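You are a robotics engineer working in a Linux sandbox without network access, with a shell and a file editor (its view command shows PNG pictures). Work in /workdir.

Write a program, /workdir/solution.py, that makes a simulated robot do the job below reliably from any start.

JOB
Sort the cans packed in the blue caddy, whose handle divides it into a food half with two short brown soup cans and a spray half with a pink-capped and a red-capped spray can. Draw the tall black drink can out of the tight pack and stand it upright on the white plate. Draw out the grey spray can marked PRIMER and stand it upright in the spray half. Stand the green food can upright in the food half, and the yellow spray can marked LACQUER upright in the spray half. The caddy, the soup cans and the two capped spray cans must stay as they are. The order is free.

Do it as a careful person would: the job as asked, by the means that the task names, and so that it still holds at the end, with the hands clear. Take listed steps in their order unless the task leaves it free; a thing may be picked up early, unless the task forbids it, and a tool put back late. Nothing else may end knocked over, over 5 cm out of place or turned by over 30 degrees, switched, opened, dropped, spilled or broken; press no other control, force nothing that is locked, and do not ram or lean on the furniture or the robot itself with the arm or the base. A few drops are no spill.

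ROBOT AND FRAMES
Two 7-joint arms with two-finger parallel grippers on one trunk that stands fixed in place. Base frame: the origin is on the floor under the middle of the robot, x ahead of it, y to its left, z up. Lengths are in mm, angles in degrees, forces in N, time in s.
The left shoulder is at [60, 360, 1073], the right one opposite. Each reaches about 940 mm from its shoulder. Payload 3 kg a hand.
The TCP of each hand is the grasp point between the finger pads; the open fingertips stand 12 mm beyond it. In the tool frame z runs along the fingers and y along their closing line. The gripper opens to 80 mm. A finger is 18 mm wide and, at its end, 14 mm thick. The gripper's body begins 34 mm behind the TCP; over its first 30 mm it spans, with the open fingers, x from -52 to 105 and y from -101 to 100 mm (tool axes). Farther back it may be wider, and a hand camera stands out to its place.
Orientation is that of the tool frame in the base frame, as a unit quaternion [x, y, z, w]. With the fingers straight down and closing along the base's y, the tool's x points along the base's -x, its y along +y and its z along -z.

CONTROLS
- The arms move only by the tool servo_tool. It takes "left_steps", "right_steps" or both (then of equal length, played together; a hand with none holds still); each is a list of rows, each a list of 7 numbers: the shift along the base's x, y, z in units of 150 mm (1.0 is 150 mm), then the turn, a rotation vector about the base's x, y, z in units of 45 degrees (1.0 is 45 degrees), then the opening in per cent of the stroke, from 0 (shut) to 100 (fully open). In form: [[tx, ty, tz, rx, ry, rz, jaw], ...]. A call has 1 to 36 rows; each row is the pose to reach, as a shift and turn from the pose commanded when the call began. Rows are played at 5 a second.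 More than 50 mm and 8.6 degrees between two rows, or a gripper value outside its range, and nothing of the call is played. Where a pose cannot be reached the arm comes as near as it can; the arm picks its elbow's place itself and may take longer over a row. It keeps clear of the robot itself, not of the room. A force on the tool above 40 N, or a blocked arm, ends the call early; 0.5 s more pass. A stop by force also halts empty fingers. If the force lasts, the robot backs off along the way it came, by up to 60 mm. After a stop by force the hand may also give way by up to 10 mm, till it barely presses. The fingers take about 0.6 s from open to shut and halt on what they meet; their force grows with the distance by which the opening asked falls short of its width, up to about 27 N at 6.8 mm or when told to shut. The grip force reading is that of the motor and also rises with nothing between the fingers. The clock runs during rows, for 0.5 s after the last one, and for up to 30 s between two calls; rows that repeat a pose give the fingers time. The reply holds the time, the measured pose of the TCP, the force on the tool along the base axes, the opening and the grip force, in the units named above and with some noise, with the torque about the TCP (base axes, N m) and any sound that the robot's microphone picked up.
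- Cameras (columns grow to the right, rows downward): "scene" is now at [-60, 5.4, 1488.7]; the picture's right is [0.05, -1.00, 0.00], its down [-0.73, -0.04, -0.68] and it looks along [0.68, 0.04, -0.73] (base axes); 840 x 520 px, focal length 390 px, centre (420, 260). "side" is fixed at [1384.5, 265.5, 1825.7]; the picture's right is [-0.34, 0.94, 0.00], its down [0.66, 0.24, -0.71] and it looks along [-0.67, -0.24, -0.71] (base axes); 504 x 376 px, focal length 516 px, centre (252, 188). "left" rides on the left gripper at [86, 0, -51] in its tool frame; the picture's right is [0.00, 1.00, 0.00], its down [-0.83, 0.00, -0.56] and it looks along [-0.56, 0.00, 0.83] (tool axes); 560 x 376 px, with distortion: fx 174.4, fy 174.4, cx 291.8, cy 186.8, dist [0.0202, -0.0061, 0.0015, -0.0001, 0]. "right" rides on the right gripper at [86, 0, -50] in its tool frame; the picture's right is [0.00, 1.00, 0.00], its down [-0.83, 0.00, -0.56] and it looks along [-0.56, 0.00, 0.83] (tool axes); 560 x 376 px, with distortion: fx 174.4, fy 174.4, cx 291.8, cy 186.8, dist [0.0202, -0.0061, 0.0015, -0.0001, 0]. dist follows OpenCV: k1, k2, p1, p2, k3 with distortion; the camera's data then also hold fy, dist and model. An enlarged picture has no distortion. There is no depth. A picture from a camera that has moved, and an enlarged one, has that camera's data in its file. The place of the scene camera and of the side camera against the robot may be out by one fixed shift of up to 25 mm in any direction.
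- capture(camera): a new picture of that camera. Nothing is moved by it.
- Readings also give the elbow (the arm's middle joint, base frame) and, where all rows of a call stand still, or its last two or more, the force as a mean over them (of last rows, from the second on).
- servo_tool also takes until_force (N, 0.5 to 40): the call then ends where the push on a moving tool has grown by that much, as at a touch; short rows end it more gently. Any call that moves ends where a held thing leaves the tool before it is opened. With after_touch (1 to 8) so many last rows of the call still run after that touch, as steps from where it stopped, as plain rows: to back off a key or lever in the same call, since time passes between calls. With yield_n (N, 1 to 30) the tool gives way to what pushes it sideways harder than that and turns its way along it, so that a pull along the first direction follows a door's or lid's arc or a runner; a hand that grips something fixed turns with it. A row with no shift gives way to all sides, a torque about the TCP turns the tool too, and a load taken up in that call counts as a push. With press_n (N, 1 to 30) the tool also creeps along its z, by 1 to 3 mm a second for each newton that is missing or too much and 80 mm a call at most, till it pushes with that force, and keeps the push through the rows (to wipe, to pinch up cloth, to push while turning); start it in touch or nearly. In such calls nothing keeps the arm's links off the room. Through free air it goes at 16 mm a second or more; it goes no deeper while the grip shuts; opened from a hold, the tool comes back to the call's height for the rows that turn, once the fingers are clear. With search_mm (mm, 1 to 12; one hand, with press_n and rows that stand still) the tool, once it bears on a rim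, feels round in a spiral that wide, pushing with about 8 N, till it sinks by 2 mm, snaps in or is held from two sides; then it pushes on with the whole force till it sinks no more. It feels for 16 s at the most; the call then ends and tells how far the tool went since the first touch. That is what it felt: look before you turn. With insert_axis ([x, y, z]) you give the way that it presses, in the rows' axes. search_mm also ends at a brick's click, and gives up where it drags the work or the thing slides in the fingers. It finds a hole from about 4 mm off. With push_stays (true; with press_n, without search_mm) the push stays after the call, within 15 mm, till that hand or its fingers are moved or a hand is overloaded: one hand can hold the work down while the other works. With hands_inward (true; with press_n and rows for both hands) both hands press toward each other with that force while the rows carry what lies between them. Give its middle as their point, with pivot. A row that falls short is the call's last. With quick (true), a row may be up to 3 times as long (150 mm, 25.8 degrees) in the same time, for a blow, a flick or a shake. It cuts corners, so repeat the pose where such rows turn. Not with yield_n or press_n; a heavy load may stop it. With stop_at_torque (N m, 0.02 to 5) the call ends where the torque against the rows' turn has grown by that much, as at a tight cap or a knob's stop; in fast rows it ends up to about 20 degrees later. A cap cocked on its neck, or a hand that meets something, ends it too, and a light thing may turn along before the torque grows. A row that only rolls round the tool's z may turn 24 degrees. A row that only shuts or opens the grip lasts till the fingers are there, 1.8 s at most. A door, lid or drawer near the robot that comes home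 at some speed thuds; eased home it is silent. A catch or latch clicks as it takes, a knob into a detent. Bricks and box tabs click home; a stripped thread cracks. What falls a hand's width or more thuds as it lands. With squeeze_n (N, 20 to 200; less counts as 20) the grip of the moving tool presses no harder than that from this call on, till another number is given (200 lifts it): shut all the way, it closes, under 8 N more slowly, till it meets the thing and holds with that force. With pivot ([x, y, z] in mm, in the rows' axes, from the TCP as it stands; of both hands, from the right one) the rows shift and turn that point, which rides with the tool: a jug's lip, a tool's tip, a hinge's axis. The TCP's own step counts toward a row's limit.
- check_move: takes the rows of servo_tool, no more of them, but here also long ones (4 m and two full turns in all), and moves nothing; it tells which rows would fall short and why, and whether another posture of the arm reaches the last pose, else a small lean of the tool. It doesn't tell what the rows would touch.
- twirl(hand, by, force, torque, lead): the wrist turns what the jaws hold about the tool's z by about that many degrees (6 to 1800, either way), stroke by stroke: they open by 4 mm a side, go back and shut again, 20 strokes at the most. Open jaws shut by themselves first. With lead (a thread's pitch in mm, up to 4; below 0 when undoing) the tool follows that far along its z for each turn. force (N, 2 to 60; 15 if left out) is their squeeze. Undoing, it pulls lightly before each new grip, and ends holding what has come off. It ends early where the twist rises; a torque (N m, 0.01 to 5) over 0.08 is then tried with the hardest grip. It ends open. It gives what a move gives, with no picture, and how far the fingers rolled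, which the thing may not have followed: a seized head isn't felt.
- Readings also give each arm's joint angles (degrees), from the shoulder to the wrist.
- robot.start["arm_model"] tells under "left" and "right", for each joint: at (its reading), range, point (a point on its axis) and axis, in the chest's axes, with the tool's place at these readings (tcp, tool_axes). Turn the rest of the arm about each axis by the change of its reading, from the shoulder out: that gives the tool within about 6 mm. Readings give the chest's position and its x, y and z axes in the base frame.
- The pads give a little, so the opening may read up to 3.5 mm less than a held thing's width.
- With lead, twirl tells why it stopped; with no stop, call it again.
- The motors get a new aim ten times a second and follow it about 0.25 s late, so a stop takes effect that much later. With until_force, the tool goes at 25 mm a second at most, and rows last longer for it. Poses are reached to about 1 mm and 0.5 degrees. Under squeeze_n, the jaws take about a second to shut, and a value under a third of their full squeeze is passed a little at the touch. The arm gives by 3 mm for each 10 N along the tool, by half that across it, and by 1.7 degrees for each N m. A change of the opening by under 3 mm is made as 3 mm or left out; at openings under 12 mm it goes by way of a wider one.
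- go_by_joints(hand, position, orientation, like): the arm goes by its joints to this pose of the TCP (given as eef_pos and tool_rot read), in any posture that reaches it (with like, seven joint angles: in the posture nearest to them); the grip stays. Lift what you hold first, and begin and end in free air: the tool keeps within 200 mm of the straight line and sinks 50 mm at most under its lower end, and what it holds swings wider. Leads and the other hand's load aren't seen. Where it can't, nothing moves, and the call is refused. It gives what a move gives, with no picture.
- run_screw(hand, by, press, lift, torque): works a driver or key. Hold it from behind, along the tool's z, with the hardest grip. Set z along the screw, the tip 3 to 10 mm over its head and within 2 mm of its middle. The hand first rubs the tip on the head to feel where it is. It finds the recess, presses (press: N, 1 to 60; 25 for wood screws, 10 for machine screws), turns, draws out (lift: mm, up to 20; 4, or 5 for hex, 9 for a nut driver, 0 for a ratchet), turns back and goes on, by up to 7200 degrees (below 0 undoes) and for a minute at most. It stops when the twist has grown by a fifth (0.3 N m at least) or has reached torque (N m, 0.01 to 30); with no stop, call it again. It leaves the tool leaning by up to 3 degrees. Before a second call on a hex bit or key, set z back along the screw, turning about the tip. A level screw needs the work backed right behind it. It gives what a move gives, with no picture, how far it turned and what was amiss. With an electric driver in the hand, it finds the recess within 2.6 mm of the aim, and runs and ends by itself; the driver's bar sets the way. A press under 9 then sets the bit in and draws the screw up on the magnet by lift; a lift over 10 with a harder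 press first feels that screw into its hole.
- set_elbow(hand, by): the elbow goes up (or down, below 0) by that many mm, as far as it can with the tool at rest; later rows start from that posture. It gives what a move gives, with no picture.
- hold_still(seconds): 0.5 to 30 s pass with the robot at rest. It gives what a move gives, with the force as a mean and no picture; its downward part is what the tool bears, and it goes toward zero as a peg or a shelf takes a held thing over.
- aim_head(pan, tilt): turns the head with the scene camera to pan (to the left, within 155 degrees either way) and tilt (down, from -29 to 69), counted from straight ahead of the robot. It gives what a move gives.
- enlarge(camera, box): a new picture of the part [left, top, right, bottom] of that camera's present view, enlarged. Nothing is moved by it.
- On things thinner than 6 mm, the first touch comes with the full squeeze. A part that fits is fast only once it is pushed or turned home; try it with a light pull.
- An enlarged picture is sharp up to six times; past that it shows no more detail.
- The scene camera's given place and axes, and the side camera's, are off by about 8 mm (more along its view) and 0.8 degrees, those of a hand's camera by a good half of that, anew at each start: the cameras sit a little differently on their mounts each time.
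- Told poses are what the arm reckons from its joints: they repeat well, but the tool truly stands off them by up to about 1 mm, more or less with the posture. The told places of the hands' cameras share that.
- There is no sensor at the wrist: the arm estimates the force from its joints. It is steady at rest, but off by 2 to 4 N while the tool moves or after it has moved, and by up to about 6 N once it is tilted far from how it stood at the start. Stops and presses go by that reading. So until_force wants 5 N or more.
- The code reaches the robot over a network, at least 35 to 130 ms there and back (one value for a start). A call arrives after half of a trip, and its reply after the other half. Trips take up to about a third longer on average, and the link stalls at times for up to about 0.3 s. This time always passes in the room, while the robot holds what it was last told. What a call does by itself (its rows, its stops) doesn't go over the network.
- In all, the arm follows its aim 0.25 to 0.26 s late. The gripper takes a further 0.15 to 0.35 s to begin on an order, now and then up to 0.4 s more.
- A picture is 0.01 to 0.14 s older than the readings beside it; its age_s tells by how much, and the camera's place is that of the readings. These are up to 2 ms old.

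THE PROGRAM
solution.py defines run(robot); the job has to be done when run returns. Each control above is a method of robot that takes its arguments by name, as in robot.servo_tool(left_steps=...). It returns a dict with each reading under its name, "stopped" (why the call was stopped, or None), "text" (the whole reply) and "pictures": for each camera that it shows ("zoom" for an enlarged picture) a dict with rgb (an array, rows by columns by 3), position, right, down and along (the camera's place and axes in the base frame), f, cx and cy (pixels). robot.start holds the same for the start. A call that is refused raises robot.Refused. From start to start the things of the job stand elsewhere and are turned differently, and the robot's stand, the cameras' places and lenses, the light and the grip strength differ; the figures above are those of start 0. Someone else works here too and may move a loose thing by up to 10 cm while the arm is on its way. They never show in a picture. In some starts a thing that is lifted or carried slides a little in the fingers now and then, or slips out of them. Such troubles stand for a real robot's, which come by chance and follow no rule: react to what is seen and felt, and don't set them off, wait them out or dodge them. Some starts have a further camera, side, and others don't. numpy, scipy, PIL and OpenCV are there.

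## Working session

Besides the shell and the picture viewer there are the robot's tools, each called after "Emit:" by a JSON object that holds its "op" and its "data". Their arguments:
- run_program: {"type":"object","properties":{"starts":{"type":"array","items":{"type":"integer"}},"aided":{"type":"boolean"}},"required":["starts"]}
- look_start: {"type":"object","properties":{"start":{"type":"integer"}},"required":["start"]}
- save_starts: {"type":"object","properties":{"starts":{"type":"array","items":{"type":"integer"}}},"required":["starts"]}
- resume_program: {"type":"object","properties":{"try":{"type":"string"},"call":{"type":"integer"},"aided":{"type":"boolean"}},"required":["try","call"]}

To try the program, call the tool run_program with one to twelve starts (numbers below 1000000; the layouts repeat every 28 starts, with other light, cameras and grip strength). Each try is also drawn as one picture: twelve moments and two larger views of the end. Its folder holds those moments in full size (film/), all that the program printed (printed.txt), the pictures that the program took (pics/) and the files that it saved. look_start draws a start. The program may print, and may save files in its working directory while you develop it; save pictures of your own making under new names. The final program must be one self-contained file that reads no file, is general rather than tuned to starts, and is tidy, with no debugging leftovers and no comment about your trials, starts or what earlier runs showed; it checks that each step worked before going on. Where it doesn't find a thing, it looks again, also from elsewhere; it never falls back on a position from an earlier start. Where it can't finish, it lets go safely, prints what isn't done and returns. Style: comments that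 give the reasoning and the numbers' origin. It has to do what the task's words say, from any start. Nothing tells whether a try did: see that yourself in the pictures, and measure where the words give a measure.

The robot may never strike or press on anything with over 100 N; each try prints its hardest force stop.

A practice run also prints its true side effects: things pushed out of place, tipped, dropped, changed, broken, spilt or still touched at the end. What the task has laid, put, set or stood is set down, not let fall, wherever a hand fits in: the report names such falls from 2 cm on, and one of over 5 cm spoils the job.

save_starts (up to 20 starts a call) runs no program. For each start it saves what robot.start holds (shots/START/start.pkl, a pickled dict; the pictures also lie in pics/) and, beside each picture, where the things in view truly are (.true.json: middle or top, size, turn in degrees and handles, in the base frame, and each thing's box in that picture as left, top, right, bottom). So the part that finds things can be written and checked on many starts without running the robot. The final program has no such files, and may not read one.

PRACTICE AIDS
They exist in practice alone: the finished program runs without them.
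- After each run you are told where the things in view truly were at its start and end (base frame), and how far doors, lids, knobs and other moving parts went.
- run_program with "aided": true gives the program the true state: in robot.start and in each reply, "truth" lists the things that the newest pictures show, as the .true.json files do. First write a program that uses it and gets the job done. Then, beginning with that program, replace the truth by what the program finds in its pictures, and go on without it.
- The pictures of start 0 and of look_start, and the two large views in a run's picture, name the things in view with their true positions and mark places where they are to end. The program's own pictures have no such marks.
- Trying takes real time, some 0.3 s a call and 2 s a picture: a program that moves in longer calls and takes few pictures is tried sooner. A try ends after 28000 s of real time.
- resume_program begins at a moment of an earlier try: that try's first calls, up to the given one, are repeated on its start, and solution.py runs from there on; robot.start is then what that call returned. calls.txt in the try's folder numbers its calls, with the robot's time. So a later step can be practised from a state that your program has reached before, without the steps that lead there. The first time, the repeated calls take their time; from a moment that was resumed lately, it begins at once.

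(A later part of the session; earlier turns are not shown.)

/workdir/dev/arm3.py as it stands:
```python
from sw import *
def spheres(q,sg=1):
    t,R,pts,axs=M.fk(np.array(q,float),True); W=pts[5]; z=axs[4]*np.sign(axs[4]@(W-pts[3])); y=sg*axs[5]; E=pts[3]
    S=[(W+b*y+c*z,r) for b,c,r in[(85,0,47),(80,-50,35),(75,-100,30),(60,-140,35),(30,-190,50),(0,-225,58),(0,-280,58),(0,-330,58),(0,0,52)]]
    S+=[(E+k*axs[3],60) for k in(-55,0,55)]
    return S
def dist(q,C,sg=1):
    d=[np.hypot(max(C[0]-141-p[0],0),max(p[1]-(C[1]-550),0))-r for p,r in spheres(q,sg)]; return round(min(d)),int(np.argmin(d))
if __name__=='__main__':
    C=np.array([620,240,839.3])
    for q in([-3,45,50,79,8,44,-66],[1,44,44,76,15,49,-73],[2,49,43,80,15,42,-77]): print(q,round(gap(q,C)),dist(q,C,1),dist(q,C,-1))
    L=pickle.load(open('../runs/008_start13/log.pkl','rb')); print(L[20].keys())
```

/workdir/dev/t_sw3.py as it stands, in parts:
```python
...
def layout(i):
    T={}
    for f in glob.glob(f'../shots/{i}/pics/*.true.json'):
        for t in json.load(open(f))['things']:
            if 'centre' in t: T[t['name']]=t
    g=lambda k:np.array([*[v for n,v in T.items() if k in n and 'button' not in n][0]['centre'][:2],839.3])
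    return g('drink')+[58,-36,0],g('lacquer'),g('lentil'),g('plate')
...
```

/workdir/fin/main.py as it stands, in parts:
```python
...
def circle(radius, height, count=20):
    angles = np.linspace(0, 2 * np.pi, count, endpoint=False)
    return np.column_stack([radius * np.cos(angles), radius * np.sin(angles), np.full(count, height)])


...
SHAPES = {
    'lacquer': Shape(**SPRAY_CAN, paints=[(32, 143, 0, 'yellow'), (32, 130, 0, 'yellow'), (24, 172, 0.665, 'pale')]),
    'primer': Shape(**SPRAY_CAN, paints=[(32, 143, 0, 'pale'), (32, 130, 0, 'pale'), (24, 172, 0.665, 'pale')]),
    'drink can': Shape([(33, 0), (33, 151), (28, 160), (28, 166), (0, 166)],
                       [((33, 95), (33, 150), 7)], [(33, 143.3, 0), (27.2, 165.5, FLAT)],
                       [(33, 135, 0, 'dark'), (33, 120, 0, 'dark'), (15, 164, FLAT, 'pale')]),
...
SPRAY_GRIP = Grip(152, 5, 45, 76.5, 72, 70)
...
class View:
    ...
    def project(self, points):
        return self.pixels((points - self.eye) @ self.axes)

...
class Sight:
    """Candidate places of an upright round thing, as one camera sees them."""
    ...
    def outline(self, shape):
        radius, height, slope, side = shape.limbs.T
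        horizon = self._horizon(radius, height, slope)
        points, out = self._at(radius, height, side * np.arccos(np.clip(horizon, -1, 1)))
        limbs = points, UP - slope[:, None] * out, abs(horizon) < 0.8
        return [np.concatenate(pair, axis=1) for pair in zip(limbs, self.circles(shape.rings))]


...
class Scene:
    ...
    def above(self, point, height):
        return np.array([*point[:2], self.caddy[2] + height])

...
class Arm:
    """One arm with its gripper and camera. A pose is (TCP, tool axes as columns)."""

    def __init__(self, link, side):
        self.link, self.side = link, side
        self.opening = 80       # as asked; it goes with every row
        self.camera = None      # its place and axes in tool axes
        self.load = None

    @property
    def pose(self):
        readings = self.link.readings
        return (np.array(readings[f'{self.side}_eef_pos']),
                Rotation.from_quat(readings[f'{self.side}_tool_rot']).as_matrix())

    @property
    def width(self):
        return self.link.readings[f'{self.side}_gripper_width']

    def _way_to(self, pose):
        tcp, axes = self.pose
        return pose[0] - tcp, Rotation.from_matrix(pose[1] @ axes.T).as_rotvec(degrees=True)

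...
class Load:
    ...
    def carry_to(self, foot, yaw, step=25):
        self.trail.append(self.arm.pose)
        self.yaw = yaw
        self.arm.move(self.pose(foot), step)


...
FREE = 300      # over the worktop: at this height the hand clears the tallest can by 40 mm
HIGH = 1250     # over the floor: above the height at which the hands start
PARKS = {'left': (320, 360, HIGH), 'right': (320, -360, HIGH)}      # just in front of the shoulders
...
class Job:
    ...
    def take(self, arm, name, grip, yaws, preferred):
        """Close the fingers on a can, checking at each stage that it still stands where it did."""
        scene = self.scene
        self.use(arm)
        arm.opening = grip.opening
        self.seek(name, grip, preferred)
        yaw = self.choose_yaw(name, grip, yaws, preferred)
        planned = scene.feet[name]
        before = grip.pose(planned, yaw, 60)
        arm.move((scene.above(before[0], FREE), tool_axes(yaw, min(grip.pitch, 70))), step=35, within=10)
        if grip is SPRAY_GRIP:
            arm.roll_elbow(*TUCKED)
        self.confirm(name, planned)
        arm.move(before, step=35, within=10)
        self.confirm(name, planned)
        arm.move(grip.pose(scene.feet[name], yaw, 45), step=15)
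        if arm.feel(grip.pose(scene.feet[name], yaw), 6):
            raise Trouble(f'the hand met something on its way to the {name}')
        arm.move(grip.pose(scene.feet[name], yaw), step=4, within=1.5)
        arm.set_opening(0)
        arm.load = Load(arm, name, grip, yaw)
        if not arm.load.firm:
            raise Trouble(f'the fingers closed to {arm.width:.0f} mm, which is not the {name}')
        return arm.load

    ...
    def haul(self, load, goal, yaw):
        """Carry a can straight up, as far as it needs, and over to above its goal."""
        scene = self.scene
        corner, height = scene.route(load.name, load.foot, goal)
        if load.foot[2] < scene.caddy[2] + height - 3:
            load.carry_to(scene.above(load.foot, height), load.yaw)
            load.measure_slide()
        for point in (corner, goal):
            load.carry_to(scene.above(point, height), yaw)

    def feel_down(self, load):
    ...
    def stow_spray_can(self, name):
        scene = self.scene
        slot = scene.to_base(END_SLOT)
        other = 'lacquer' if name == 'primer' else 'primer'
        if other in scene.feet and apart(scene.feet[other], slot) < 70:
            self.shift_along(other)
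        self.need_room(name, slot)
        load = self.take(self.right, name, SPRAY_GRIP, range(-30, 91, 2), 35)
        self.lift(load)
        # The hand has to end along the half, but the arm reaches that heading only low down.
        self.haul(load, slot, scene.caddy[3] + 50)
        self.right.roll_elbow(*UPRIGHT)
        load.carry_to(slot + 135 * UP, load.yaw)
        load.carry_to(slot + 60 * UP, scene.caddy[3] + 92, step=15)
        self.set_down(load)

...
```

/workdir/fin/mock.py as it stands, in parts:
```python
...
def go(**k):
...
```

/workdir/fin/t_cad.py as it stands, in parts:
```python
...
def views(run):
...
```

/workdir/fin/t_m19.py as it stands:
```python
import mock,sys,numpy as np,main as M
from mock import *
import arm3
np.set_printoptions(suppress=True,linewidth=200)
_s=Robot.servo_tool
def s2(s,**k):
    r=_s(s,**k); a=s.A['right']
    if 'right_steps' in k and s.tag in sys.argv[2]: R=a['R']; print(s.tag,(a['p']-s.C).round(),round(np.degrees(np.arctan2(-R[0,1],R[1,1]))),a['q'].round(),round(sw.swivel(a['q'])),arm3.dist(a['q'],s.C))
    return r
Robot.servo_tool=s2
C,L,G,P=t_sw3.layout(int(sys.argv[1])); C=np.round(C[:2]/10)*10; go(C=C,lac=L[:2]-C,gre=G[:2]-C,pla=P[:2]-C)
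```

```bash
cd /workdir/fin; python3 - <<'E'
s=open('main.py').read()
def rep(a,b,n=1):
    global s
    assert s.count(a)==n,(a,s.count(a)); s=s.replace(a,b)
rep("""        if grip is SPRAY_GRIP:
""","""        if grip is SPRAY_GRIP and arm.joints[1] > -10:
""")
rep("""    def _way_to(self""","""    @property
    def joints(self):
        return np.array(self.link.readings[f'{self.side}_joint angles'])

    def _way_to(self""")
rep("""            readings = self.link.readings
            joints = np.array(readings[f'{self.side}_joint angles'])
""","""            readings, joints = self.link.readings, self.joints
""")
rep("""        load = self.take(self.right, name, SPRAY_GRIP, range(-30, 91, 2), 35)
""","""        ahead, aside = scene.feet[name][:2] - RIGHT_SHOULDER
        load = self.take(self.right, name, SPRAY_GRIP, range(-30, 91, 2), np.degrees(np.arctan2(aside, ahead)))
""")
rep("""        for point in (corner, goal):
            load.carry_to(scene.above(point, height), yaw)
""","""        load.carry_to(scene.above(corner, height), load.yaw)
        load.carry_to(scene.above(goal, height), yaw)
""")
rep("HIGH = 1250","RIGHT_SHOULDER = (60, -360)\nHIGH = 1250")
open('main.py','w').write(s)
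E
cat > t_rand.py <<'E'
import mock,sys,numpy as np,main as M,io,contextlib
from mock import *
import arm3
rng=np.random.default_rng(int(sys.argv[1])); LAY=[t_sw3.layout(i) for i in range(28)]
for k in range(int(sys.argv[2])):
    i=rng.integers(28) if k%4 else 19; C,L,G,P=LAY[i]; C=np.round(C[:2]/10)*10; l,g,p=L[:2]-C,G[:2]-C,P[:2]-C
    for _ in range(200):
        d=rng.uniform(-100,100,2); n=l+d
        if np.hypot(*d)<100 and (d[0]<0 or k%3==0) and n[1]<-218 and n[0]>-125 and np.hypot(*(n-g))>75 and np.hypot(*(n-p))>135: l=n; break
    b=io.StringIO()
    with contextlib.redirect_stdout(b): go(C=C,lac=l,gre=g,pla=p)
    o=[x for x in b.getvalue().split('\n') if x and 'tight' not in x and not x.startswith('The') and 'calls' not in x]
    print(i,C,l.round(),(C+l).round(),' ; '.join(x.split('| dr')[0].split('|',1)[-1] for x in o),flush=True)
E
(timeout 500 python3 t_rand.py 1 24 > /tmp/a & timeout 500 python3 t_rand.py 2 24 > /tmp/b; wait); cat /tmp/a /tmp/b | cut -c1-230; python3 t_m19.py 19 la | grep "^la"
```

```text
19 [670. 140.] [ -94. -449.] [ 576. -309.]  la gap=75 e=0 q4=73 q1=140 q3=163 J=80 | pr gap=204 e=4 q4=66 q1=120 q3=82 J=88 
24 [670. 140.] [  10. -313.] [ 680. -173.]  la gap=112 e=0 q4=74 q1=42 q3=36 J=21 | pr gap=154 e=0 q4=66 q1=56 q3=25 J=2 
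21 [670. 240.] [  26. -227.] [696.  13.]  la gap=121 e=0 q4=56 q1=57 q3=33 J=2 | pr gap=107 e=0 q4=57 q1=79 q3=50 J=4 
24 [670. 140.] [  48. -319.] [ 718. -179.]  la gap=120 e=0 q4=75 q1=44 q3=23 J=1 | pr gap=157 e=0 q4=66 q1=67 q3=28 J=1 
19 [670. 140.] [-114. -381.] [ 556. -241.]  la gap=51 e=0 q4=75 q1=57 q3=76 J=50 | pr gap=154 e=0 q4=66 q1=74 q3=36 J=1 
0 [670. 190.] [  10. -219.] [680. -29.]  la gap=151 e=0 q4=66 q1=65 q3=48 J=2 | pr gap=135 e=0 q4=67 q1=103 q3=73 J=3 
4 [670. 190.] [   8. -253.] [678. -63.]  la gap=150 e=0 q4=66 q1=71 q3=44 J=2 | pr gap=139 e=0 q4=67 q1=74 q3=46 J=4 
4 [670. 190.] [   2. -278.] [672. -88.]  la gap=134 e=0 q4=67 q1=61 q3=38 J=2 | pr gap=114 e=0 q4=68 q1=58 q3=27 J=2 
19 [670. 140.] [-104. -370.] [ 566. -230.]  la gap=59 e=0 q4=74 q1=62 q3=82 J=50 | pr gap=160 e=0 q4=66 q1=60 q3=29 J=2 
22 [620. 240.] [ 148. -252.] [768. -12.]  la gap=67 e=0 q4=76 q1=56 q3=30 J=2 | pr gap=48 e=0 q4=77 q1=64 q3=30 J=2 
16 [670. 190.] [  20. -253.] [690. -63.]  la gap=149 e=0 q4=66 q1=69 q3=43 J=2 | pr gap=141 e=0 q4=67 q1=75 q3=47 J=4 
9 [620. 190.] [  67. -275.] [687. -85.]  la gap=124 e=0 q4=83 q1=51 q3=24 J=11 | pr gap=103 e=0 q4=84 q1=66 q3=26 J=2 
19 [670. 140.] [ -79. -355.] [ 591. -215.]  la gap=65 e=0 q4=74 q1=88 q3=106 J=50 | pr gap=160 e=0 q4=66 q1=61 q3=30 J=2 
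13 [620. 240.] [  95. -247.] [715.  -7.]  la gap=94 e=0 q4=76 q1=60 q3=30 J=2 | pr gap=57 e=0 q4=77 q1=67 q3=27 J=2 
3 [620. 190.] [  47. -227.] [667. -37.]  la gap=124 e=0 q4=83 q1=51 q3=24 J=1 | pr gap=102 e=0 q4=84 q1=66 q3=26 J=2 
17 [670. 190.] [  65. -222.] [735. -32.]  la gap=140 e=0 q4=67 q1=58 q3=31 J=2 | pr gap=121 e=0 q4=67 q1=61 q3=31 J=2 
19 [670. 140.] [-123. -395.] [ 547. -255.]  la gap=40 e=0 q4=74 q1=63 q3=75 J=60 | pr gap=159 e=0 q4=66 q1=59 q3=28 J=2 
2 [620. 140.] [  84. -285.] [ 704. -145.]  la gap=132 e=0 q4=89 q1=48 q3=21 J=11 | pr gap=126 e=0 q4=82 q1=59 q3=23 J=2 
22 [620. 240.] [  63. -264.] [683. -24.]  la gap=96 e=0 q4=76 q1=64 q3=32 J=2 | pr gap=63 e=0 q4=77 q1=68 q3=25 J=2 
3 [620. 190.] [  32. -247.] [652. -57.]  la gap=144 e=0 q4=82 q1=79 q3=51 J=2 | pr gap=118 e=0 q4=83 q1=81 q3=43 J=2 
19 [670. 140.] [-109. -295.] [ 561. -155.]  la gap=122 e=0 q4=75 q1=46 q3=30 J=10 | pr gap=157 e=0 q4=66 q1=68 q3=29 J=1 
9 [620. 190.] [  99. -238.] [719. -48.]  la gap=126 e=0 q4=83 q1=65 q3=36 J=2 | pr gap=105 e=0 q4=84 q1=67 q3=27 J=2 
22 [620. 240.] [  27. -233.] [647.   7.]  la gap=113 e=0 q4=75 q1=72 q3=41 J=2 | pr gap=62 e=0 q4=77 q1=90 q3=53 J=3 
24 [670. 140.] [  -5. -310.] [ 665. -170.]  la gap=96 e=2 q4=75 q1=47 q3=54 J=32 | pr gap=165 e=0 q4=66 q1=74 q3=35 J=3 
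19 [670. 140.] [ -84. -309.] [ 586. -169.]  la gap=134 e=0 q4=75 q1=44 q3=24 J=10 | pr gap=153 e=0 q4=66 q1=76 q3=37 J=1 
27 [620. 190.] [   0. -291.] [ 620. -101.]  la gap=109 e=1 q4=83 q1=60 q3=37 J=0 | pr gap=109 e=0 q4=84 q1=70 q3=31 J=2 
5 [720. 190.] [  25. -265.] [745. -75.]  la gap=134 e=0 q4=36 q1=39 q3=21 J=11 | pr gap=124 e=0 q4=36 q1=52 q3=29 J=2 
19 [670. 140.] [-119. -328.] [ 551. -188.]  la gap=104 e=0 q4=75 q1=27 q3=46 J=20 | pr gap=157 e=0 q4=66 q1=68 q3=29 J=1 
19 [670. 140.] [-110. -316.] [ 560. -176.]  la gap=120 e=0 q4=75 q1=44 q3=31 J=10 | pr gap=157 e=0 q4=66 q1=67 q3=28 J=1 
18 [720. 190.] [  18. -231.] [738. -41.]  la gap=153 e=0 q4=34 q1=54 q3=34 J=2 | pr gap=140 e=0 q4=35 q1=74 q3=54 J=4 
17 [670. 190.] [  85. -227.] [755. -37.]  la gap=133 e=0 q4=67 q1=56 q3=30 J=2 | pr gap=113 e=0 q4=68 q1=58 q3=27 J=2 
14 [720. 190.] [  43. -245.] [763. -55.]  la gap=135 e=0 q4=36 q1=53 q3=30 J=2 | pr gap=125 e=0 q4=36 q1=53 q3=30 J=2 
19 [670. 140.] [-123. -260.] [ 547. -120.]  la gap=128 e=0 q4=75 q1=53 q3=28 J=10 | pr gap=156 e=0 q4=66 q1=70 q3=32 J=1 
10 [620. 190.] [ 159. -231.] [779. -41.]  la gap=98 e=0 q4=83 q1=58 q3=31 J=2 | pr gap=90 e=0 q4=84 q1=63 q3=22 J=2 
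16 [670. 190.] [  15. -239.] [685. -49.]  la gap=150 e=0 q4=66 q1=69 q3=45 J=2 | pr gap=132 e=0 q4=67 q1=95 q3=65 J=3 
14 [720. 190.] [  48. -236.] [768. -46.]  la gap=137 e=0 q4=35 q1=52 q3=29 J=2 | pr gap=127 e=0 q4=36 q1=55 q3=32 J=2 
19 [670. 140.] [-119. -396.] [ 551. -256.]  la gap=40 e=0 q4=74 q1=62 q3=75 J=60 | pr gap=160 e=0 q4=66 q1=60 q3=28 J=2 
17 [670. 190.] [   1. -246.] [671. -56.]  la gap=139 e=0 q4=67 q1=52 q3=24 J=1 | pr gap=120 e=0 q4=67 q1=61 q3=30 J=2 
23 [670. 190.] [  64. -247.] [734. -57.]  la gap=141 e=0 q4=67 q1=60 q3=34 J=2 | pr gap=123 e=0 q4=67 q1=62 q3=32 J=2 
18 [720. 190.] [  98. -306.] [ 818. -116.]  la gap=105 e=0 q4=36 q1=51 q3=32 J=2 | pr gap=143 e=0 q4=35 q1=66 q3=31 J=3 
19 [670. 140.] [-110. -384.] [ 560. -244.]  la gap=50 e=0 q4=75 q1=59 q3=78 J=50 | pr gap=153 e=0 q4=66 q1=76 q3=37 J=1 
25 [620. 190.] [  24. -220.] [644. -30.]  la gap=130 e=0 q4=83 q1=55 q3=26 J=1 | pr gap=110 e=0 q4=84 q1=70 q3=31 J=2 
5 [720. 190.] [ 182. -281.] [902. -91.]  la gap=96 e=0 q4=36 q1=44 q3=28 J=2 | pr gap=141 e=0 q4=35 q1=65 q3=29 J=3 
22 [620. 240.] [  10. -260.] [630. -20.]  la gap=55 e=0 q4=77 q1=58 q3=30 J=2 | pr gap=88 e=0 q4=76 q1=75 q3=28 J=1 
19 [670. 140.] [-115. -313.] [ 555. -173.]  la gap=126 e=0 q4=74 q1=44 q3=34 J=20 | pr gap=160 e=0 q4=66 q1=60 q3=28 J=2 
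18 [720. 190.] [ -11. -257.] [709. -67.]  la gap=108 e=0 q4=37 q1=36 q3=26 J=1 | pr gap=133 e=0 q4=36 q1=58 q3=21 J=1 
1 [670. 240.] [  39. -276.] [709. -36.]  la gap=105 e=0 q4=57 q1=59 q3=31 J=2 | pr gap=78 e=0 q4=58 q1=59 q3=26 J=2 
1 [670. 240.] [  43. -226.] [713.  14.]  la gap=104 e=0 q4=57 q1=56 q3=28 J=2 | pr gap=77 e=0 q4=58 q1=59 q3=25 J=2 
la [-171. -374.  300.] 16 [ -0. -30.  15. 143.  11.  46.  -8.] -9 (180, 8)
la [-150. -361.  300.] 8 [ -3. -31.  23. 156.  14.   9.   1.] -13 (215, 8)
la [-150. -361.  198.] 8 [-10. -18.  32. 162.  13. -11.   3.] -9 (213, 8)
la [-139. -360.  187.] 8 [-15. -14.  37. 161.  14. -13.   2.] -9 (206, 8)
la [-108. -355.  156.] 8 [-61.  -3.  86. 154.  31. -20. -15.] -3 (205, 8)
la [-108. -355.  156.] 8 [-62.  -3.  87. 154.  30. -20. -14.] -3 (204, 8)
la [-108. -355.  156.] 8 [-62.  -3.  87. 154.  30. -20. -14.] -3 (204, 8)
la [-108. -355.  176.] 8 [-33.  -7.  57. 154.  27. -15. -11.] -6 (200, 8)
la [-108. -355.  306.] 8 [-16. -25.  35. 148.  25.  10.  -9.] -16 (198, 8)
la [  67. -355.  306.] 8 [-41.  12.  53. 115. -38.  15.  32.] 10 (68, 8)
la [  69. -117.  306.] 50 [-24.  42.  66.  92. -38.  28.  -2.] 40 (70, 6)
la [  69. -117.  295.] 50 [ 23.  23.   7.  93.  31.  24. -46.] 3 (204, 5)
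la [  71. -118.  220.] 92 [  8.  38.  19.  76.  37.  56. -88.] 12 (128, 6)
la [  71. -118.  185.] 92 [  8.  40.  20.  78.  38.  53. -91.] 13 (126, 6)
la [  71. -118.  160.] 92 [  8.  42.  20.  79.  38.  51. -93.] 13 (124, 6)
la [  71. -118.  160.] 92 [  8.  42.  20.  79.  38.  51. -93.] 13 (124, 6)
la [  71. -118.  235.] 92 [  8.  38.  19.  75.  36.  57. -87.] 12 (129, 6)
la [  71. -118.  300.] 50 [ 23.  23.   7.  93.  30.  25. -45.] 3 (202, 5)
la [  26. -168.  300.] 50 [ 28.  18.  -2.  89.  11.  54. -29.] -1 (199, 5)
```

```bash
cd /workdir/fin; cat main.py debug.py > ../solution.py; cd ..; python3 -c "import solution"
```

```text
(no output)
```

Emit:
{"op": "run_program", "data": {"starts": [97,103,89]}}

```text
start 97: the program crashed; ended at 902 s after 664 calls; force stops 0; side effects: none; picture: runs/013_start97/film.png
truly, at the start (base frame, mm): drink can middle [562.0, 276.0, 926.0], turned -90.0 degrees; side plate middle [640.0, -184.0, 849.0], turned -82.0 degrees; primer spray can middle [561.0, 204.0, 934.0], turned -90.0 degrees; can of green lentils middle [537.0, -10.0, 895.0], turned 16.0 degrees; caddy top [562.0, 240.0, 843.0], turned -90.0 degrees; lacquer spray can middle [727.0, 5.0, 930.0], turned 172.0 degrees; primer can button middle [561.0, 204.0, 1037.0], slid to -0.0 (shut 0.0, open 4.0); lacquer can button middle [727.0, 5.0, 1033.0], slid to -0.0 (shut 0.0, open 4.0); lid middle [672.0, 356.0, 1035.0], turned -90.0 degrees; lid middle [678.0, 289.0, 997.0], turned -90.0 degrees; can of soup middle [562.0, 353.0, 898.0], turned -90.0 degrees; carry caddy middle [620.0, 240.0, 945.0], turned -90.0 degrees; air freshener can middle [677.0, 359.0, 943.0], turned -90.0 degrees; penetrating oil can middle [679.0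, 289.0, 925.0], turned -90.0 degrees; can of soup middle [561.0, 127.0, 898.0], turned -90.0 degrees
truly, at the end (base frame, mm): drink can middle [562.0, 276.0, 926.0], turned -90.0 degrees; side plate middle [640.0, -184.0, 849.0], turned -82.0 degrees; primer spray can middle [561.0, 204.0, 934.0], turned -90.0 degrees; can of green lentils middle [537.0, -10.0, 895.0], turned 16.0 degrees; lacquer spray can middle [690.0, 205.0, 935.0], turned -124.0 degrees; primer can button middle [561.0, 204.0, 1037.0], slid to -0.0 (shut 0.0, open 4.0); lacquer can button middle [690.0, 205.0, 1037.0], slid to -0.0 (shut 0.0, open 4.0); lid middle [678.0, 289.0, 997.0], turned -90.0 degrees; can of soup middle [561.0, 127.0, 898.0], turned -90.0 degrees; lid middle [672.0, 356.0, 1035.0], turned -90.0 degrees; carry caddy middle [620.0, 240.0, 945.0], turned -90.0 degrees; penetrating oil can middle [679.0, 289.0, 925.0], turned -90.0 degrees; can of soup middle [562.0, 353.0, 898.0], turned -90.0 degrees; air freshener can middle [678.0, 359.0, 943.0], turned -90.0 degrees
truly, parts that move: primer can button slides from 0 (shut) to 4 (open) mm: -0 at the start, -0 to -0 on the way, -0 at the end; lacquer can button slides from 0 (shut) to 4 (open) mm: -0 at the start, -0 to -0 on the way, -0 at the end; paint tin handle turns from 0 (shut) to 205 (open) degrees: -0 at the start, -0 to -0 on the way, -0 at the end
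primer: the primer is no longer where it was
primer: the primer is no longer where it was
primer: the primer is no longer where it was
primer: the primer is no longer where it was
primer: the primer is no longer where it was
primer: the primer is no longer where it was
primer: the primer is no longer where it was
primer: the primer is no longer where it was
drink can: there is no clear grip on the drink can
drink can: there is no clear grip on the drink can
green can: there is no room for the green can
green can: there is no room for the green can
primer: the primer is no longer where it was
primer: the primer is no longer where it was
primer: the primer is no longer where it was
primer: the primer is no longer where it was
primer: the primer is no longer where it was
primer: the primer is no longer where it was
primer: the primer is no longer where it was
Traceback (most recent call last):
  File "solution.py", line 1145, in run
    try: _run(robot)
         ~~~~^^^^^^^
  File "solution.py", line 1096, in run
    job.work()
    ~~~~~~~~^^
  File "solution.py", line 1085, in work
    self.sort('primer', self.stow_spray_can)
    ~~~~~~~~~^^^^^^^^^^^^^^^^^^^^^^^^^^^^^^^
  File "solution.py", line 1072, in sort
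    step(name)
    ~~~~^^^^^^
  File "solution.py", line 1032, in stow_spray_can
    load = self.take(self.right, name, SPRAY_GRIP, range(-30, 91, 2), np.degrees(np.arctan2(aside, ahead)))
  File "solution.py", line 1124, in g
    r=f(self,*a,**k); _LOG.append((name,what(self,r,*a),_t())); return r
  File "solution.py", line 917, in take
    arm.roll_elbow(*TUCKED)
    ~~~~~~~~~~~~~~^^^^^^^^^
  File "solution.py", line 694, in roll_elbow
    self.link.call('go_by_joints', hand=self.side, position=readings[f'{self.side}_eef_pos'],
    ~~~~~~~~~~~~~~^^^^^^^^^^^^^^^^^^^^^^^^^^^^^^^^^^^^^^^^^^^^^^^^^^^^^^^^^^^^^^^^^^^^^^^^^^^
  File "solution.py", line 1135, in _call2
    if len(_LOG)>2500 or self.readings['time_s']>900: raise RuntimeError('budget')
                                                      ^^^^^^^^^^^^^^^^^^^^^^^^^^^^
RuntimeError: budget

start 103: the program ran to its end; ended at 397 s after 271 calls; force stops 0; side effects: none; picture: runs/013_start103/film.png
truly, at the start (base frame, mm): drink can middle [612.0, 176.0, 926.0], turned -90.0 degrees; side plate middle [729.0, -293.0, 849.0], turned -93.0 degrees; primer spray can middle [611.0, 104.0, 934.0], turned -90.0 degrees; caddy top [729.0, 139.0, 844.0], turned -90.0 degrees; can of green lentils middle [636.0, -96.0, 894.0], turned -6.0 degrees; caddy top [612.0, 140.0, 843.0], turned -90.0 degrees; lacquer spray can middle [566.0, -215.0, 931.0], turned -140.0 degrees; lacquer can button middle [569.0, -215.0, 1033.0], slid to -0.0 (shut 0.0, open 4.0); primer can button middle [611.0, 104.0, 1037.0], slid to -0.0 (shut 0.0, open 4.0); lid middle [722.0, 256.0, 1035.0], turned -90.0 degrees; lid middle [728.0, 189.0, 997.0], turned -90.0 degrees; can of soup middle [612.0, 253.0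, 898.0], turned -90.0 degrees; carry caddy middle [670.0, 140.0, 945.0], turned -90.0 degrees; air freshener can middle [727.0, 258.0, 943.0], turned -90.0 degrees; penetrating oil can middle [729.0, 189.0, 925.0], turned -90.0 degrees; can of soup middle [611.0, 27.0, 898.0], turned -90.0 degrees
truly, at the end (base frame, mm): drink can middle [726.0, -290.0, 928.0], turned -148.0 degrees; side plate middle [729.0, -293.0, 849.0], turned -93.0 degrees; primer spray can middle [744.0, 26.0, 934.0], turned -38.0 degrees; caddy top [730.0, 139.0, 843.0], turned -90.0 degrees; can of green lentils middle [609.0, 141.0, 898.0], turned 33.0 degrees; lacquer spray can middle [740.0, 102.0, 934.0], turned -56.0 degrees
truly, parts that move: lacquer can button slides from 0 (shut) to 4 (open) mm: -0 at the start, -0 to -0 on the way, -0 at the end; primer can button slides from 0 (shut) to 4 (open) mm: -0 at the start, -0 to -0 on the way, -0 at the end; paint tin handle turns from 0 (shut) to 205 (open) degrees: -0 at the start, -0 to -0 on the way, -0 at the end
green can: the green can slid in the fingers
green can: the green can is no longer where it was
The lacquer stands in the spray half.
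The primer stands in the spray half.
The drink can stands on the plate.
The green can stands in the food half.

start 89: the program ran to its end; ended at 333 s after 240 calls; force stops 0; side effects: none; picture: runs/013_start89/film.png
truly, at the start (base frame, mm): drink can middle [662.0, 226.0, 926.0], turned -90.0 degrees; side plate middle [720.0, -220.0, 849.0], turned -90.0 degrees; primer spray can middle [661.0, 154.0, 934.0], turned -90.0 degrees; caddy top [779.0, 189.0, 844.0], turned -90.0 degrees; can of green lentils middle [621.0, -46.0, 895.0], turned 4.0 degrees; lacquer spray can middle [815.0, -62.0, 930.0], turned 168.0 degrees; primer can button middle [661.0, 154.0, 1037.0], slid to -0.0 (shut 0.0, open 4.0); can of soup middle [662.0, 303.0, 898.0], turned -90.0 degrees; lid middle [772.0, 306.0, 1035.0], turned -90.0 degrees; lid middle [778.0, 239.0, 997.0], turned -90.0 degrees; carry caddy middle [720.0, 190.0, 945.0], turned -90.0 degrees; air freshener can middle [777.0, 308.0, 943.0], turned -90.0 degrees; penetrating oil can middle [779.0, 239.0, 925.0], turned -90.0 degrees; can of soup middle [661.0, 77.0, 898.0], turned -90.0 degrees; lacquer can button middle [815.0, -62.0, 1033.0], slid to -0.0 (shut 0.0, open 4.0)
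truly, at the end (base frame, mm): drink can middle [721.0, -219.0, 928.0], turned -147.0 degrees; side plate middle [720.0, -220.0, 849.0], turned -90.0 degrees; primer spray can middle [792.0, 76.0, 934.0], turned -42.0 degrees; caddy top [780.0, 189.0, 843.0], turned -90.0 degrees; can of green lentils middle [659.0, 189.0, 898.0], turned 81.0 degrees; lacquer spray can middle [787.0, 156.0, 934.0], turned -122.0 degrees
truly, parts that move: primer can button slides from 0 (shut) to 4 (open) mm: -0 at the start, -0 to -0 on the way, -0 at the end; lacquer can button slides from 0 (shut) to 4 (open) mm: -0 at the start, -0 to -0 on the way, -0 at the end; paint tin handle turns from 0 (shut) to 205 (open) degrees: -0 at the start, -0 to -0 on the way, -0 at the end
primer: stopped in row 3 (left hand): the held thing left the tool; the commanded pose is now the measured one
The lacquer stands in the spray half.
The primer stands in the spray half.
The drink can stands on the plate.
The green can stands in the food half.
```

```bash
cd /workdir/fin; python3 lg.py 013_start97 0 260 | cut -c1-150; python3 lg.py 013_start97 165 185 1 | cut -c1-150
```

```text
17 find_caddy [620.6 239.  839.4  -0.1]
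39 see red c v4 [55.1 50.2] 0.84/0.39
39 see pink  v4 [ 49.4 116.2] 0.89/0.58
39 see prime v4 [-61.3 -35.6] 0.88/0.58
39 see drink v4 [-59.9  36.1] 0.84/0.52
39 see soup  v4 [-61.  113.9] 1.00/0.98
39 see soup  v4 [ -61.6 -113.2] 0.98/0.55
39 see lacqu v8 [ 106.  -236.4] 0.84/0.34
39 see green v8 [ -84.  -248.8] 0.56/0.36
39 see plate v8 [  14.9 -425. ] 1.08/0.75
39 survey [622.06 239.31 838.38  -0.25]
53 see lacqu v12 [ 106.3 -235.6] 0.95/0.50
53 see green v12 [   4.5 -359.4] 0.56/0.47
53 choose_yaw ('lacquer', 28, 24.7)
57 see lacqu v13 [ 106.3 -234.5] 1.02/0.37
59 see lacqu v14 [ 109.3 -233.8] 0.86/0.77
65 take ('lacquer', 63.6, 27.9)
66 measure_slide ('lacquer', 0, 63.6)
66 route ('lacquer', 150)
68 measure_slide ('lacquer', 0, 63.6)
77 feel_down ('lacquer', 1.5)
83 see lacqu v18 [  70.3 -118.7] 0.88/0.23
92 see lacqu v19 [  68.8 -118.4] 0.86/0.22
92 choose_yaw ('lacquer', 0, 15.2)
94 see lacqu v20 [  69.1 -118.4] 0.88/0.20
95 see lacqu v21 [  69.1 -118. ] 0.94/0.24
101 take ('lacquer', 63.2, 28.5)
109 feel_down ('lacquer', 0.2)
114 see lacqu v23 [ 68.2 -35.2] 0.81/0.26
121 see prime v24 [-59.4 -35.9] 1.01/0.39
121 choose_yaw ('primer', 40, 3.0)
123 see prime v25 [-59.8 -34.8] 1.03/0.43
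124 see prime v26 [-50.  -31.1] 0.71/0.58
158 see red c v27 [55.2 49.9] 0.85/0.31
158 see pink  v27 [ 49.8 116.7] 0.90/0.69
158 see prime v27 [-61.  -35.6] 0.89/0.36
158 see drink v27 [-60.2  36. ] 0.85/0.45
158 see soup  v27 [-60.6 114.3] 1.00/0.48
158 see soup  v27 [ -61.7 -112.9] 0.96/0.57
158 see lacqu v27 [ 68.8 -35.5] 0.61/0.19
158 see green v31 [ -84.  -247.7] 0.55/0.31
158 see plate v31 [  15.3 -425.4] 1.06/0.90
158 survey [622.25 239.31 838.    -0.19]
165 see prime v35 [-59.5 -35.6] 1.00/0.39
165 choose_yaw ('primer', 40, 2.7)
169 see prime v36 [-59.9 -34.9] 1.05/0.49
170 see prime v37 [-47.5 -29.6] 0.72/0.64
202 see red c v38 [54.7 49.9] 0.85/0.31
202 see pink  v38 [ 49.  116.4] 0.89/0.37
202 see prime v38 [-61.3 -35.8] 0.89/0.36
202 see drink v38 [-59.6  35.8] 0.85/0.39
202 see soup  v38 [-60.2 114.1] 1.02/0.53
202 see soup  v38 [ -61.6 -113.4] 0.98/0.57
202 see lacqu v38 [ 68.9 -35.8] 0.60/0.20
202 see green v42 [ -83.6 -248.4] 0.55/0.31
202 see plate v42 [  14.5 -424.6] 1.08/0.87
202 survey [622.06 239.44 838.5   -0.25]
209 see prime v46 [-59.8 -35.8] 1.01/0.39
209 choose_yaw ('primer', 40, 3.2)
212 see prime v47 [-59.8 -35.4] 1.03/0.54
213 see prime v48 [-50.  -30.9] 0.70/0.57
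246 see red c v49 [55.3 50.6] 0.84/0.30
246 see pink  v49 [ 49.  116.7] 0.89/0.47
246 see prime v49 [-61.3 -35.4] 0.88/0.35
246 see drink v49 [-59.7  36.6] 0.85/0.68
246 see soup  v49 [-60.6 114.1] 1.00/0.51
246 see soup  v49 [ -61.4 -113. ] 0.95/0.61
246 see lacqu v49 [ 69.  -35.1] 0.60/0.20
246 see green v53 [ -84.  -248.4] 0.53/0.29
246 see plate v53 [  14.9 -424.6] 1.08/0.78
246 survey [622.   239.62 837.94  -0.12]
253 see prime v57 [-59.4 -35.7] 1.00/0.39
253 choose_yaw ('primer', 40, 3.4)
257 see prime v58 [-59.4 -34.6] 1.05/0.46
259 see prime v59 [-47.  -29.7] 0.72/0.64
167 servo r [-95 -64 300] y40 p45 w77 q[ 29  11  19 112 -32  15  35] el[ 167 -269 1368] 
168 go_by r [-95 -64 300] y40 p45 w77 q[ 50  10  -2 112 -22  14  27] el[ 151 -257 1369] 
169 go_by r [-96 -63 300] y40 p45 w77 q[ 69  11 -22 113 -11  13  20] el[ 136 -244 1368] 
169 see prime v36 [-59.9 -34.9] 1.05/0.49
170 servo r [-94 -66 202] y40 p45 w77 q[ 69  20 -23 118 -13   0  24] el[ 153 -206 1345] 
170 see prime v37 [-47.5 -29.6] 0.72/0.64
172 servo r [-94 -66 234] y40 p45 w77 q[ 69  16 -22 117 -13   4  23] el[ 147 -220 1355] 
173 servo r [-94 -67 301] y40 p45 w77 q[ 68  11 -21 113 -12  12  20] el[ 137 -246 1369] 
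175 servo r [-101 -289  360] y-0 p85 w77 q[ 61  -5 -25 106  -5  74  37] el[ 114 -334 1394] 
177 go_by r [-102 -290  359] y-0 p84 w77 q[ 40  -4  -4 106  -4  74  36] el[ 109 -328 1394] 
179 servo r [-302 -599  411] y0 p90 w77 q[ 29 -56 -16 135 -13  99  18] el[-118 -484 1317] 
181 servo l [-40  60 361] y-0 p90 w72 q[  5  -7   2 107   0  79   6] el[ 105  354 1396] 
182 servo l [-40  60 359] y-0 p90 w72 q[  5  -7   2 108   0  79   6] el[ 104  354 1397] 
184 servo l [-20   0 339] y-70 p90 w72 q[ 10  -1   3 104   0  77 -58] el[ 134  343 1391] 
```

```bash
cd /workdir/fin; cat > ov.py <<'E'
from t_cad import *
import cv2
from PIL import Image
def draw(v,items,scale=2,box=None):
    im=cv2.resize((v.rgb*(.6+.4*v.open[...,None])).astype(np.uint8),None,fx=scale,fy=scale,interpolation=cv2.INTER_CUBIC)
    for name,f,col in items:
        p,d,faces=M.Sight(v,np.array(f,float)[None]).outline(M.SHAPES[name])
        for u in v.project(p)[0][faces[0]]: cv2.circle(im,tuple(((u+.5)*scale).astype(int).tolist()),1,col,-1)
    return im if box is None else im[box[1]*scale:box[3]*scale,box[0]*scale:box[2]*scale]
if __name__=='__main__':
    V=views('013_start97'); C=np.array([622.06,239.31,838.38])
    a=draw(V[26],[('primer',[561,204,843.3],(0,255,0)),('primer',C+[-50,-31.1,4],(255,0,0))],3,(170,40,400,330))
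    b=draw(V[14],[('lacquer',[727,5,839.3],(0,255,0)),('lacquer',C+[109.3,-233.8,0],(255,0,0))],3,(170,40,400,330))
    Image.fromarray(np.hstack([a,b])).save('../v/o.png')
    for side in('left','right'):
        v=[v for v in V if v.side==side and v.cam][0]; print(side,v.cam[0],v.cam[1].T)
E
python3 ov.py; python3 lg.py 013_start103 | cut -c1-150 | grep -v "see [sr]\|see pink"; python3 lg.py 013_start89 | cut -c1-150 | grep -v "see [sr]\|see pink"
```

```text
left [ 86.63  -4.1  -54.11] [[-0.    1.   -0.  ]
 [-0.83 -0.   -0.56]
 [-0.56 -0.    0.83]]
right [ 87.13   1.07 -52.96] [[-0.01  1.   -0.  ]
 [-0.83 -0.01 -0.56]
 [-0.56 -0.    0.83]]
22 find_caddy [671.5 141.3 839.7  -0.1]
48 see prime v4 [-61.2 -35.9] 0.86/0.57
48 see drink v4 [-59.8  35.8] 0.85/0.52
48 see lacqu v8 [-105.  -355.3] 0.70/0.32
48 see green v8 [ -35.6 -236. ] 0.61/0.38
48 see plate v8 [  55.3 -434.6] 1.09/0.84
48 survey [671.12 140.19 838.94  -0.19]
62 see lacqu v12 [-103.2 -355.3] 0.87/0.40
62 see green v12 [ -37.1 -238.3] 0.64/0.53
62 choose_yaw ('lacquer', 8, 21.1)
65 see lacqu v13 [-103.5 -355.3] 0.90/0.39
66 see lacqu v14 [-101.7 -354.9] 0.69/0.64
74 take ('lacquer', 63.4, 29.8)
75 measure_slide ('lacquer', 0, 63.4)
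75 route ('lacquer', 150)
77 measure_slide ('lacquer', 0, 63.4)
95 feel_down ('lacquer', 1.2)
102 see lacqu v18 [  68.8 -122. ] 0.75/0.25
112 see lacqu v19 [  69.2 -121.7] 0.72/0.21
112 choose_yaw ('lacquer', 0, 16.0)
114 see lacqu v20 [  69.2 -121.7] 0.72/0.19
116 see lacqu v21 [  69.2 -122. ] 0.76/0.22
122 take ('lacquer', 63.2, 29.9)
131 feel_down ('lacquer', 0.3)
136 see lacqu v23 [ 67.1 -37.1] 0.69/0.22
145 see prime v24 [-61.2 -36.3] 0.99/0.39
145 choose_yaw ('primer', 40, 4.3)
150 see prime v25 [-61.6 -35.6] 1.02/0.40
151 see prime v26 [-60.1 -35.9] 0.85/0.73
158 take ('primer', 63.6, 30.3)
160 measure_slide ('primer', 0, 63.6)
160 route ('primer', 240)
162 measure_slide ('primer', 0, 63.6)
172 feel_down ('primer', 0.2)
179 see prime v30 [  70.9 -114.8] 0.73/0.34
182 see drink v31 [-55.3  36.2] 0.85/0.69
182 choose_yaw ('drink can', 22, 16.1)
183 see drink v32 [-59.   35.5] 0.86/0.70
184 see drink v33 [-57.9  37. ] 0.89/0.59
191 take ('drink can', 65.6, 29.7)
193 measure_slide ('drink can', 0, 65.6)
193 route ('drink can', 150)
195 measure_slide ('drink can', 0, 65.6)
199 see plate v37 [  55.3 -432.3] 1.19/0.87
199 route ('drink can', 140)
207 feel_down ('drink can', 0.8)
212 see drink v38 [  55.3 -431.3] 0.83/0.56
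212 see green v38 [  26.2 -296.8] 0.35/0.29
222 see green v39 [ -35.6 -235.3] 0.59/0.41
222 see drink v39 [  59.8 -435.1] 0.75/0.63
222 choose_yaw ('green can', -76, 17.2)
225 see green v40 [ -34.9 -237.5] 0.64/0.36
227 see green v41 [ -36.  -235.6] 0.66/0.45
234 take ('green can', 74.8, 30.8)
235 measure_slide ('green can', 28, 74.8)
236 feel_down ('green can', -8.2)
266 see prime v44 [  71.8 -114.4] 0.64/0.41
266 see drink v48 [  55.3 -432.5] 0.82/0.47
266 see lacqu v44 [ 68.6 -37.4] 0.58/0.24
266 see green v48 [ -33.5 -249.6] 0.60/0.38
266 see plate v48 [  56.1 -434.2] 0.84/0.66
266 survey [672.06 140.12 838.44  -0.38]
283 see green v52 [ -33.5 -249.2] 0.55/0.42
283 see drink v52 [  60.6 -438.1] 0.77/0.65
283 choose_yaw ('green can', -68, 18.4)
286 see green v53 [ -33.5 -249.2] 0.66/0.43
288 see green v54 [ -66.5 -314.8] 0.71/0.40
315 see prime v55 [  71.5 -114.4] 0.62/0.40
315 see drink v59 [  55.3 -432.1] 0.81/0.53
315 see lacqu v55 [ 67.5 -37.1] 0.56/0.23
315 see green v59 [ -66.8 -313.3] 0.63/0.27
315 see plate v59 [  56.8 -434.6] 0.83/0.60
315 survey [672.06 140.06 838.44  -0.38]
332 see green v63 [ -66.8 -311.5] 0.56/0.38
332 see drink v63 [  57.6 -432.8] 0.76/0.59
332 choose_yaw ('green can', -40, 45.1)
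334 see green v64 [ -68.3 -310.7] 0.61/0.52
336 see green v65 [ -66.8 -312.6] 0.70/0.42
343 take ('green can', 74.8, 29.5)
344 measure_slide ('green can', 0, 74.8)
344 route ('green can', 150)
346 measure_slide ('green can', 0, 74.8)
355 feel_down ('green can', -0.1)
361 see green v69 [-63.6   1.5] 0.73/0.33
385 see prime v70 [  71.6 -114.3] 0.59/0.38
385 see drink v74 [  54.9 -431.7] 0.84/0.48
385 see lacqu v70 [ 68.1 -37.4] 0.56/0.22
385 see green v70 [-63.7   2. ] 0.84/0.51
385 see plate v74 [  56.1 -434.6] 0.82/0.67
385 survey [672.25 140.19 838.81  -0.38]
18 find_caddy [718.6 191.5 839.2   0. ]
42 see prime v4 [-60.6 -36.7] 0.83/0.57
42 see drink v4 [-60.1  35.6] 0.92/0.55
42 see lacqu v8 [  94.3 -251.7] 0.73/0.31
42 see green v8 [ -98.3 -237.2] 0.65/0.33
42 see plate v8 [   0.4 -409.2] 1.07/0.82
42 survey [718.62 191.06 839.94   0.44]
56 see lacqu v12 [  94.3 -252. ] 0.86/0.44
56 see green v12 [  -7.5 -347.9] 0.51/0.42
56 choose_yaw ('lacquer', 22, 34.0)
61 see lacqu v13 [  94.3 -252.4] 0.89/0.32
62 see lacqu v14 [  96.1 -252. ] 0.90/0.57
69 take ('lacquer', 63.6, 29.0)
71 measure_slide ('lacquer', 0, 63.6)
71 route ('lacquer', 150)
73 measure_slide ('lacquer', 0, 63.6)
82 feel_down ('lacquer', 0.9)
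88 see lacqu v18 [  68.8 -113.6] 0.81/0.28
101 see lacqu v19 [  68.8 -114.4] 0.80/0.21
101 choose_yaw ('lacquer', 0, 14.7)
103 see lacqu v20 [  68.4 -114. ] 0.82/0.18
104 see lacqu v21 [  68.8 -114. ] 0.83/0.19
111 take ('lacquer', 63.1, 29.4)
114 servo l [ 67 -95 186] y0 p85 w53 q[16 44  8 62 -7 70 23] el[ 324  275 1246] (left hand): the held thing left the tool; the comman
143 see prime v23 [-59.7 -36.4] 0.84/0.35
143 see drink v23 [-60.   35.2] 0.90/0.54
143 see lacqu v23 [ 67.4 -94.3] 0.64/0.16
143 see green v27 [ -97.9 -237.6] 0.65/0.33
143 see plate v27 [   0.4 -410. ] 1.08/0.90
143 survey [719.56 191.38 839.56   0.44]
159 see lacqu v31 [ 67.4 -95.8] 0.76/0.15
159 choose_yaw ('lacquer', 0, 16.2)
161 see lacqu v32 [ 67.4 -95.8] 0.81/0.16
162 see lacqu v33 [ 68.2 -96.2] 0.78/0.19
169 take ('lacquer', 63.1, 28.6)
177 feel_down ('lacquer', -0.4)
182 see lacqu v35 [ 64.6 -35. ] 0.79/0.19
191 see prime v36 [-59.7 -35.6] 0.99/0.37
191 choose_yaw ('primer', 42, 2.6)
196 see prime v37 [-59.3 -36. ] 1.01/0.42
197 see prime v38 [-57.8 -35.2] 0.77/0.54
204 take ('primer', 63.4, 29.3)
206 measure_slide ('primer', 0, 63.4)
206 route ('primer', 240)
208 measure_slide ('primer', 0, 63.2)
219 feel_down ('primer', 3.1)
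226 see prime v42 [  70.  -114.3] 0.78/0.38
228 see drink v43 [-55.8  36.3] 0.84/0.65
228 choose_yaw ('drink can', 22, 17.2)
230 see drink v44 [-56.6  36.3] 0.90/0.67
232 see drink v45 [-57.   36.3] 0.91/0.54
239 take ('drink can', 65.8, 29.1)
240 measure_slide ('drink can', 0, 65.8)
240 route ('drink can', 150)
242 measure_slide ('drink can', 0, 65.8)
246 see plate v49 [   2.3 -410. ] 1.19/0.70
246 route ('drink can', 140)
254 feel_down ('drink can', -0.0)
260 see drink v50 [   2.3 -410.1] 0.81/0.48
260 see green v50 [  21.  -344.1] 0.33/0.36
270 see green v51 [-100.2 -234.6] 0.66/0.41
270 see drink v51 [   1.2 -407.5] 0.83/0.58
270 choose_yaw ('green can', -76, 16.4)
272 see green v52 [ -99.4 -235.4] 0.67/0.50
274 see green v53 [ -99.  -235.7] 0.69/0.38
281 take ('green can', 74.3, 29.4)
282 measure_slide ('green can', 0, 74.3)
282 route ('green can', 150)
284 measure_slide ('green can', 0, 74.3)
293 feel_down ('green can', -0.3)
299 see green v57 [-64.3  -0.6] 0.82/0.30
322 see prime v58 [  70.1 -113.5] 0.62/0.34
322 see drink v62 [   2.7 -410.1] 0.84/0.43
322 see lacqu v58 [ 65.4 -33.9] 0.58/0.29
322 see green v58 [-63.4  -0.4] 0.84/0.34
322 see plate v62 [  -0.4 -409.6] 0.90/0.62
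322 survey [720.5  190.94 838.75   0.19]
```

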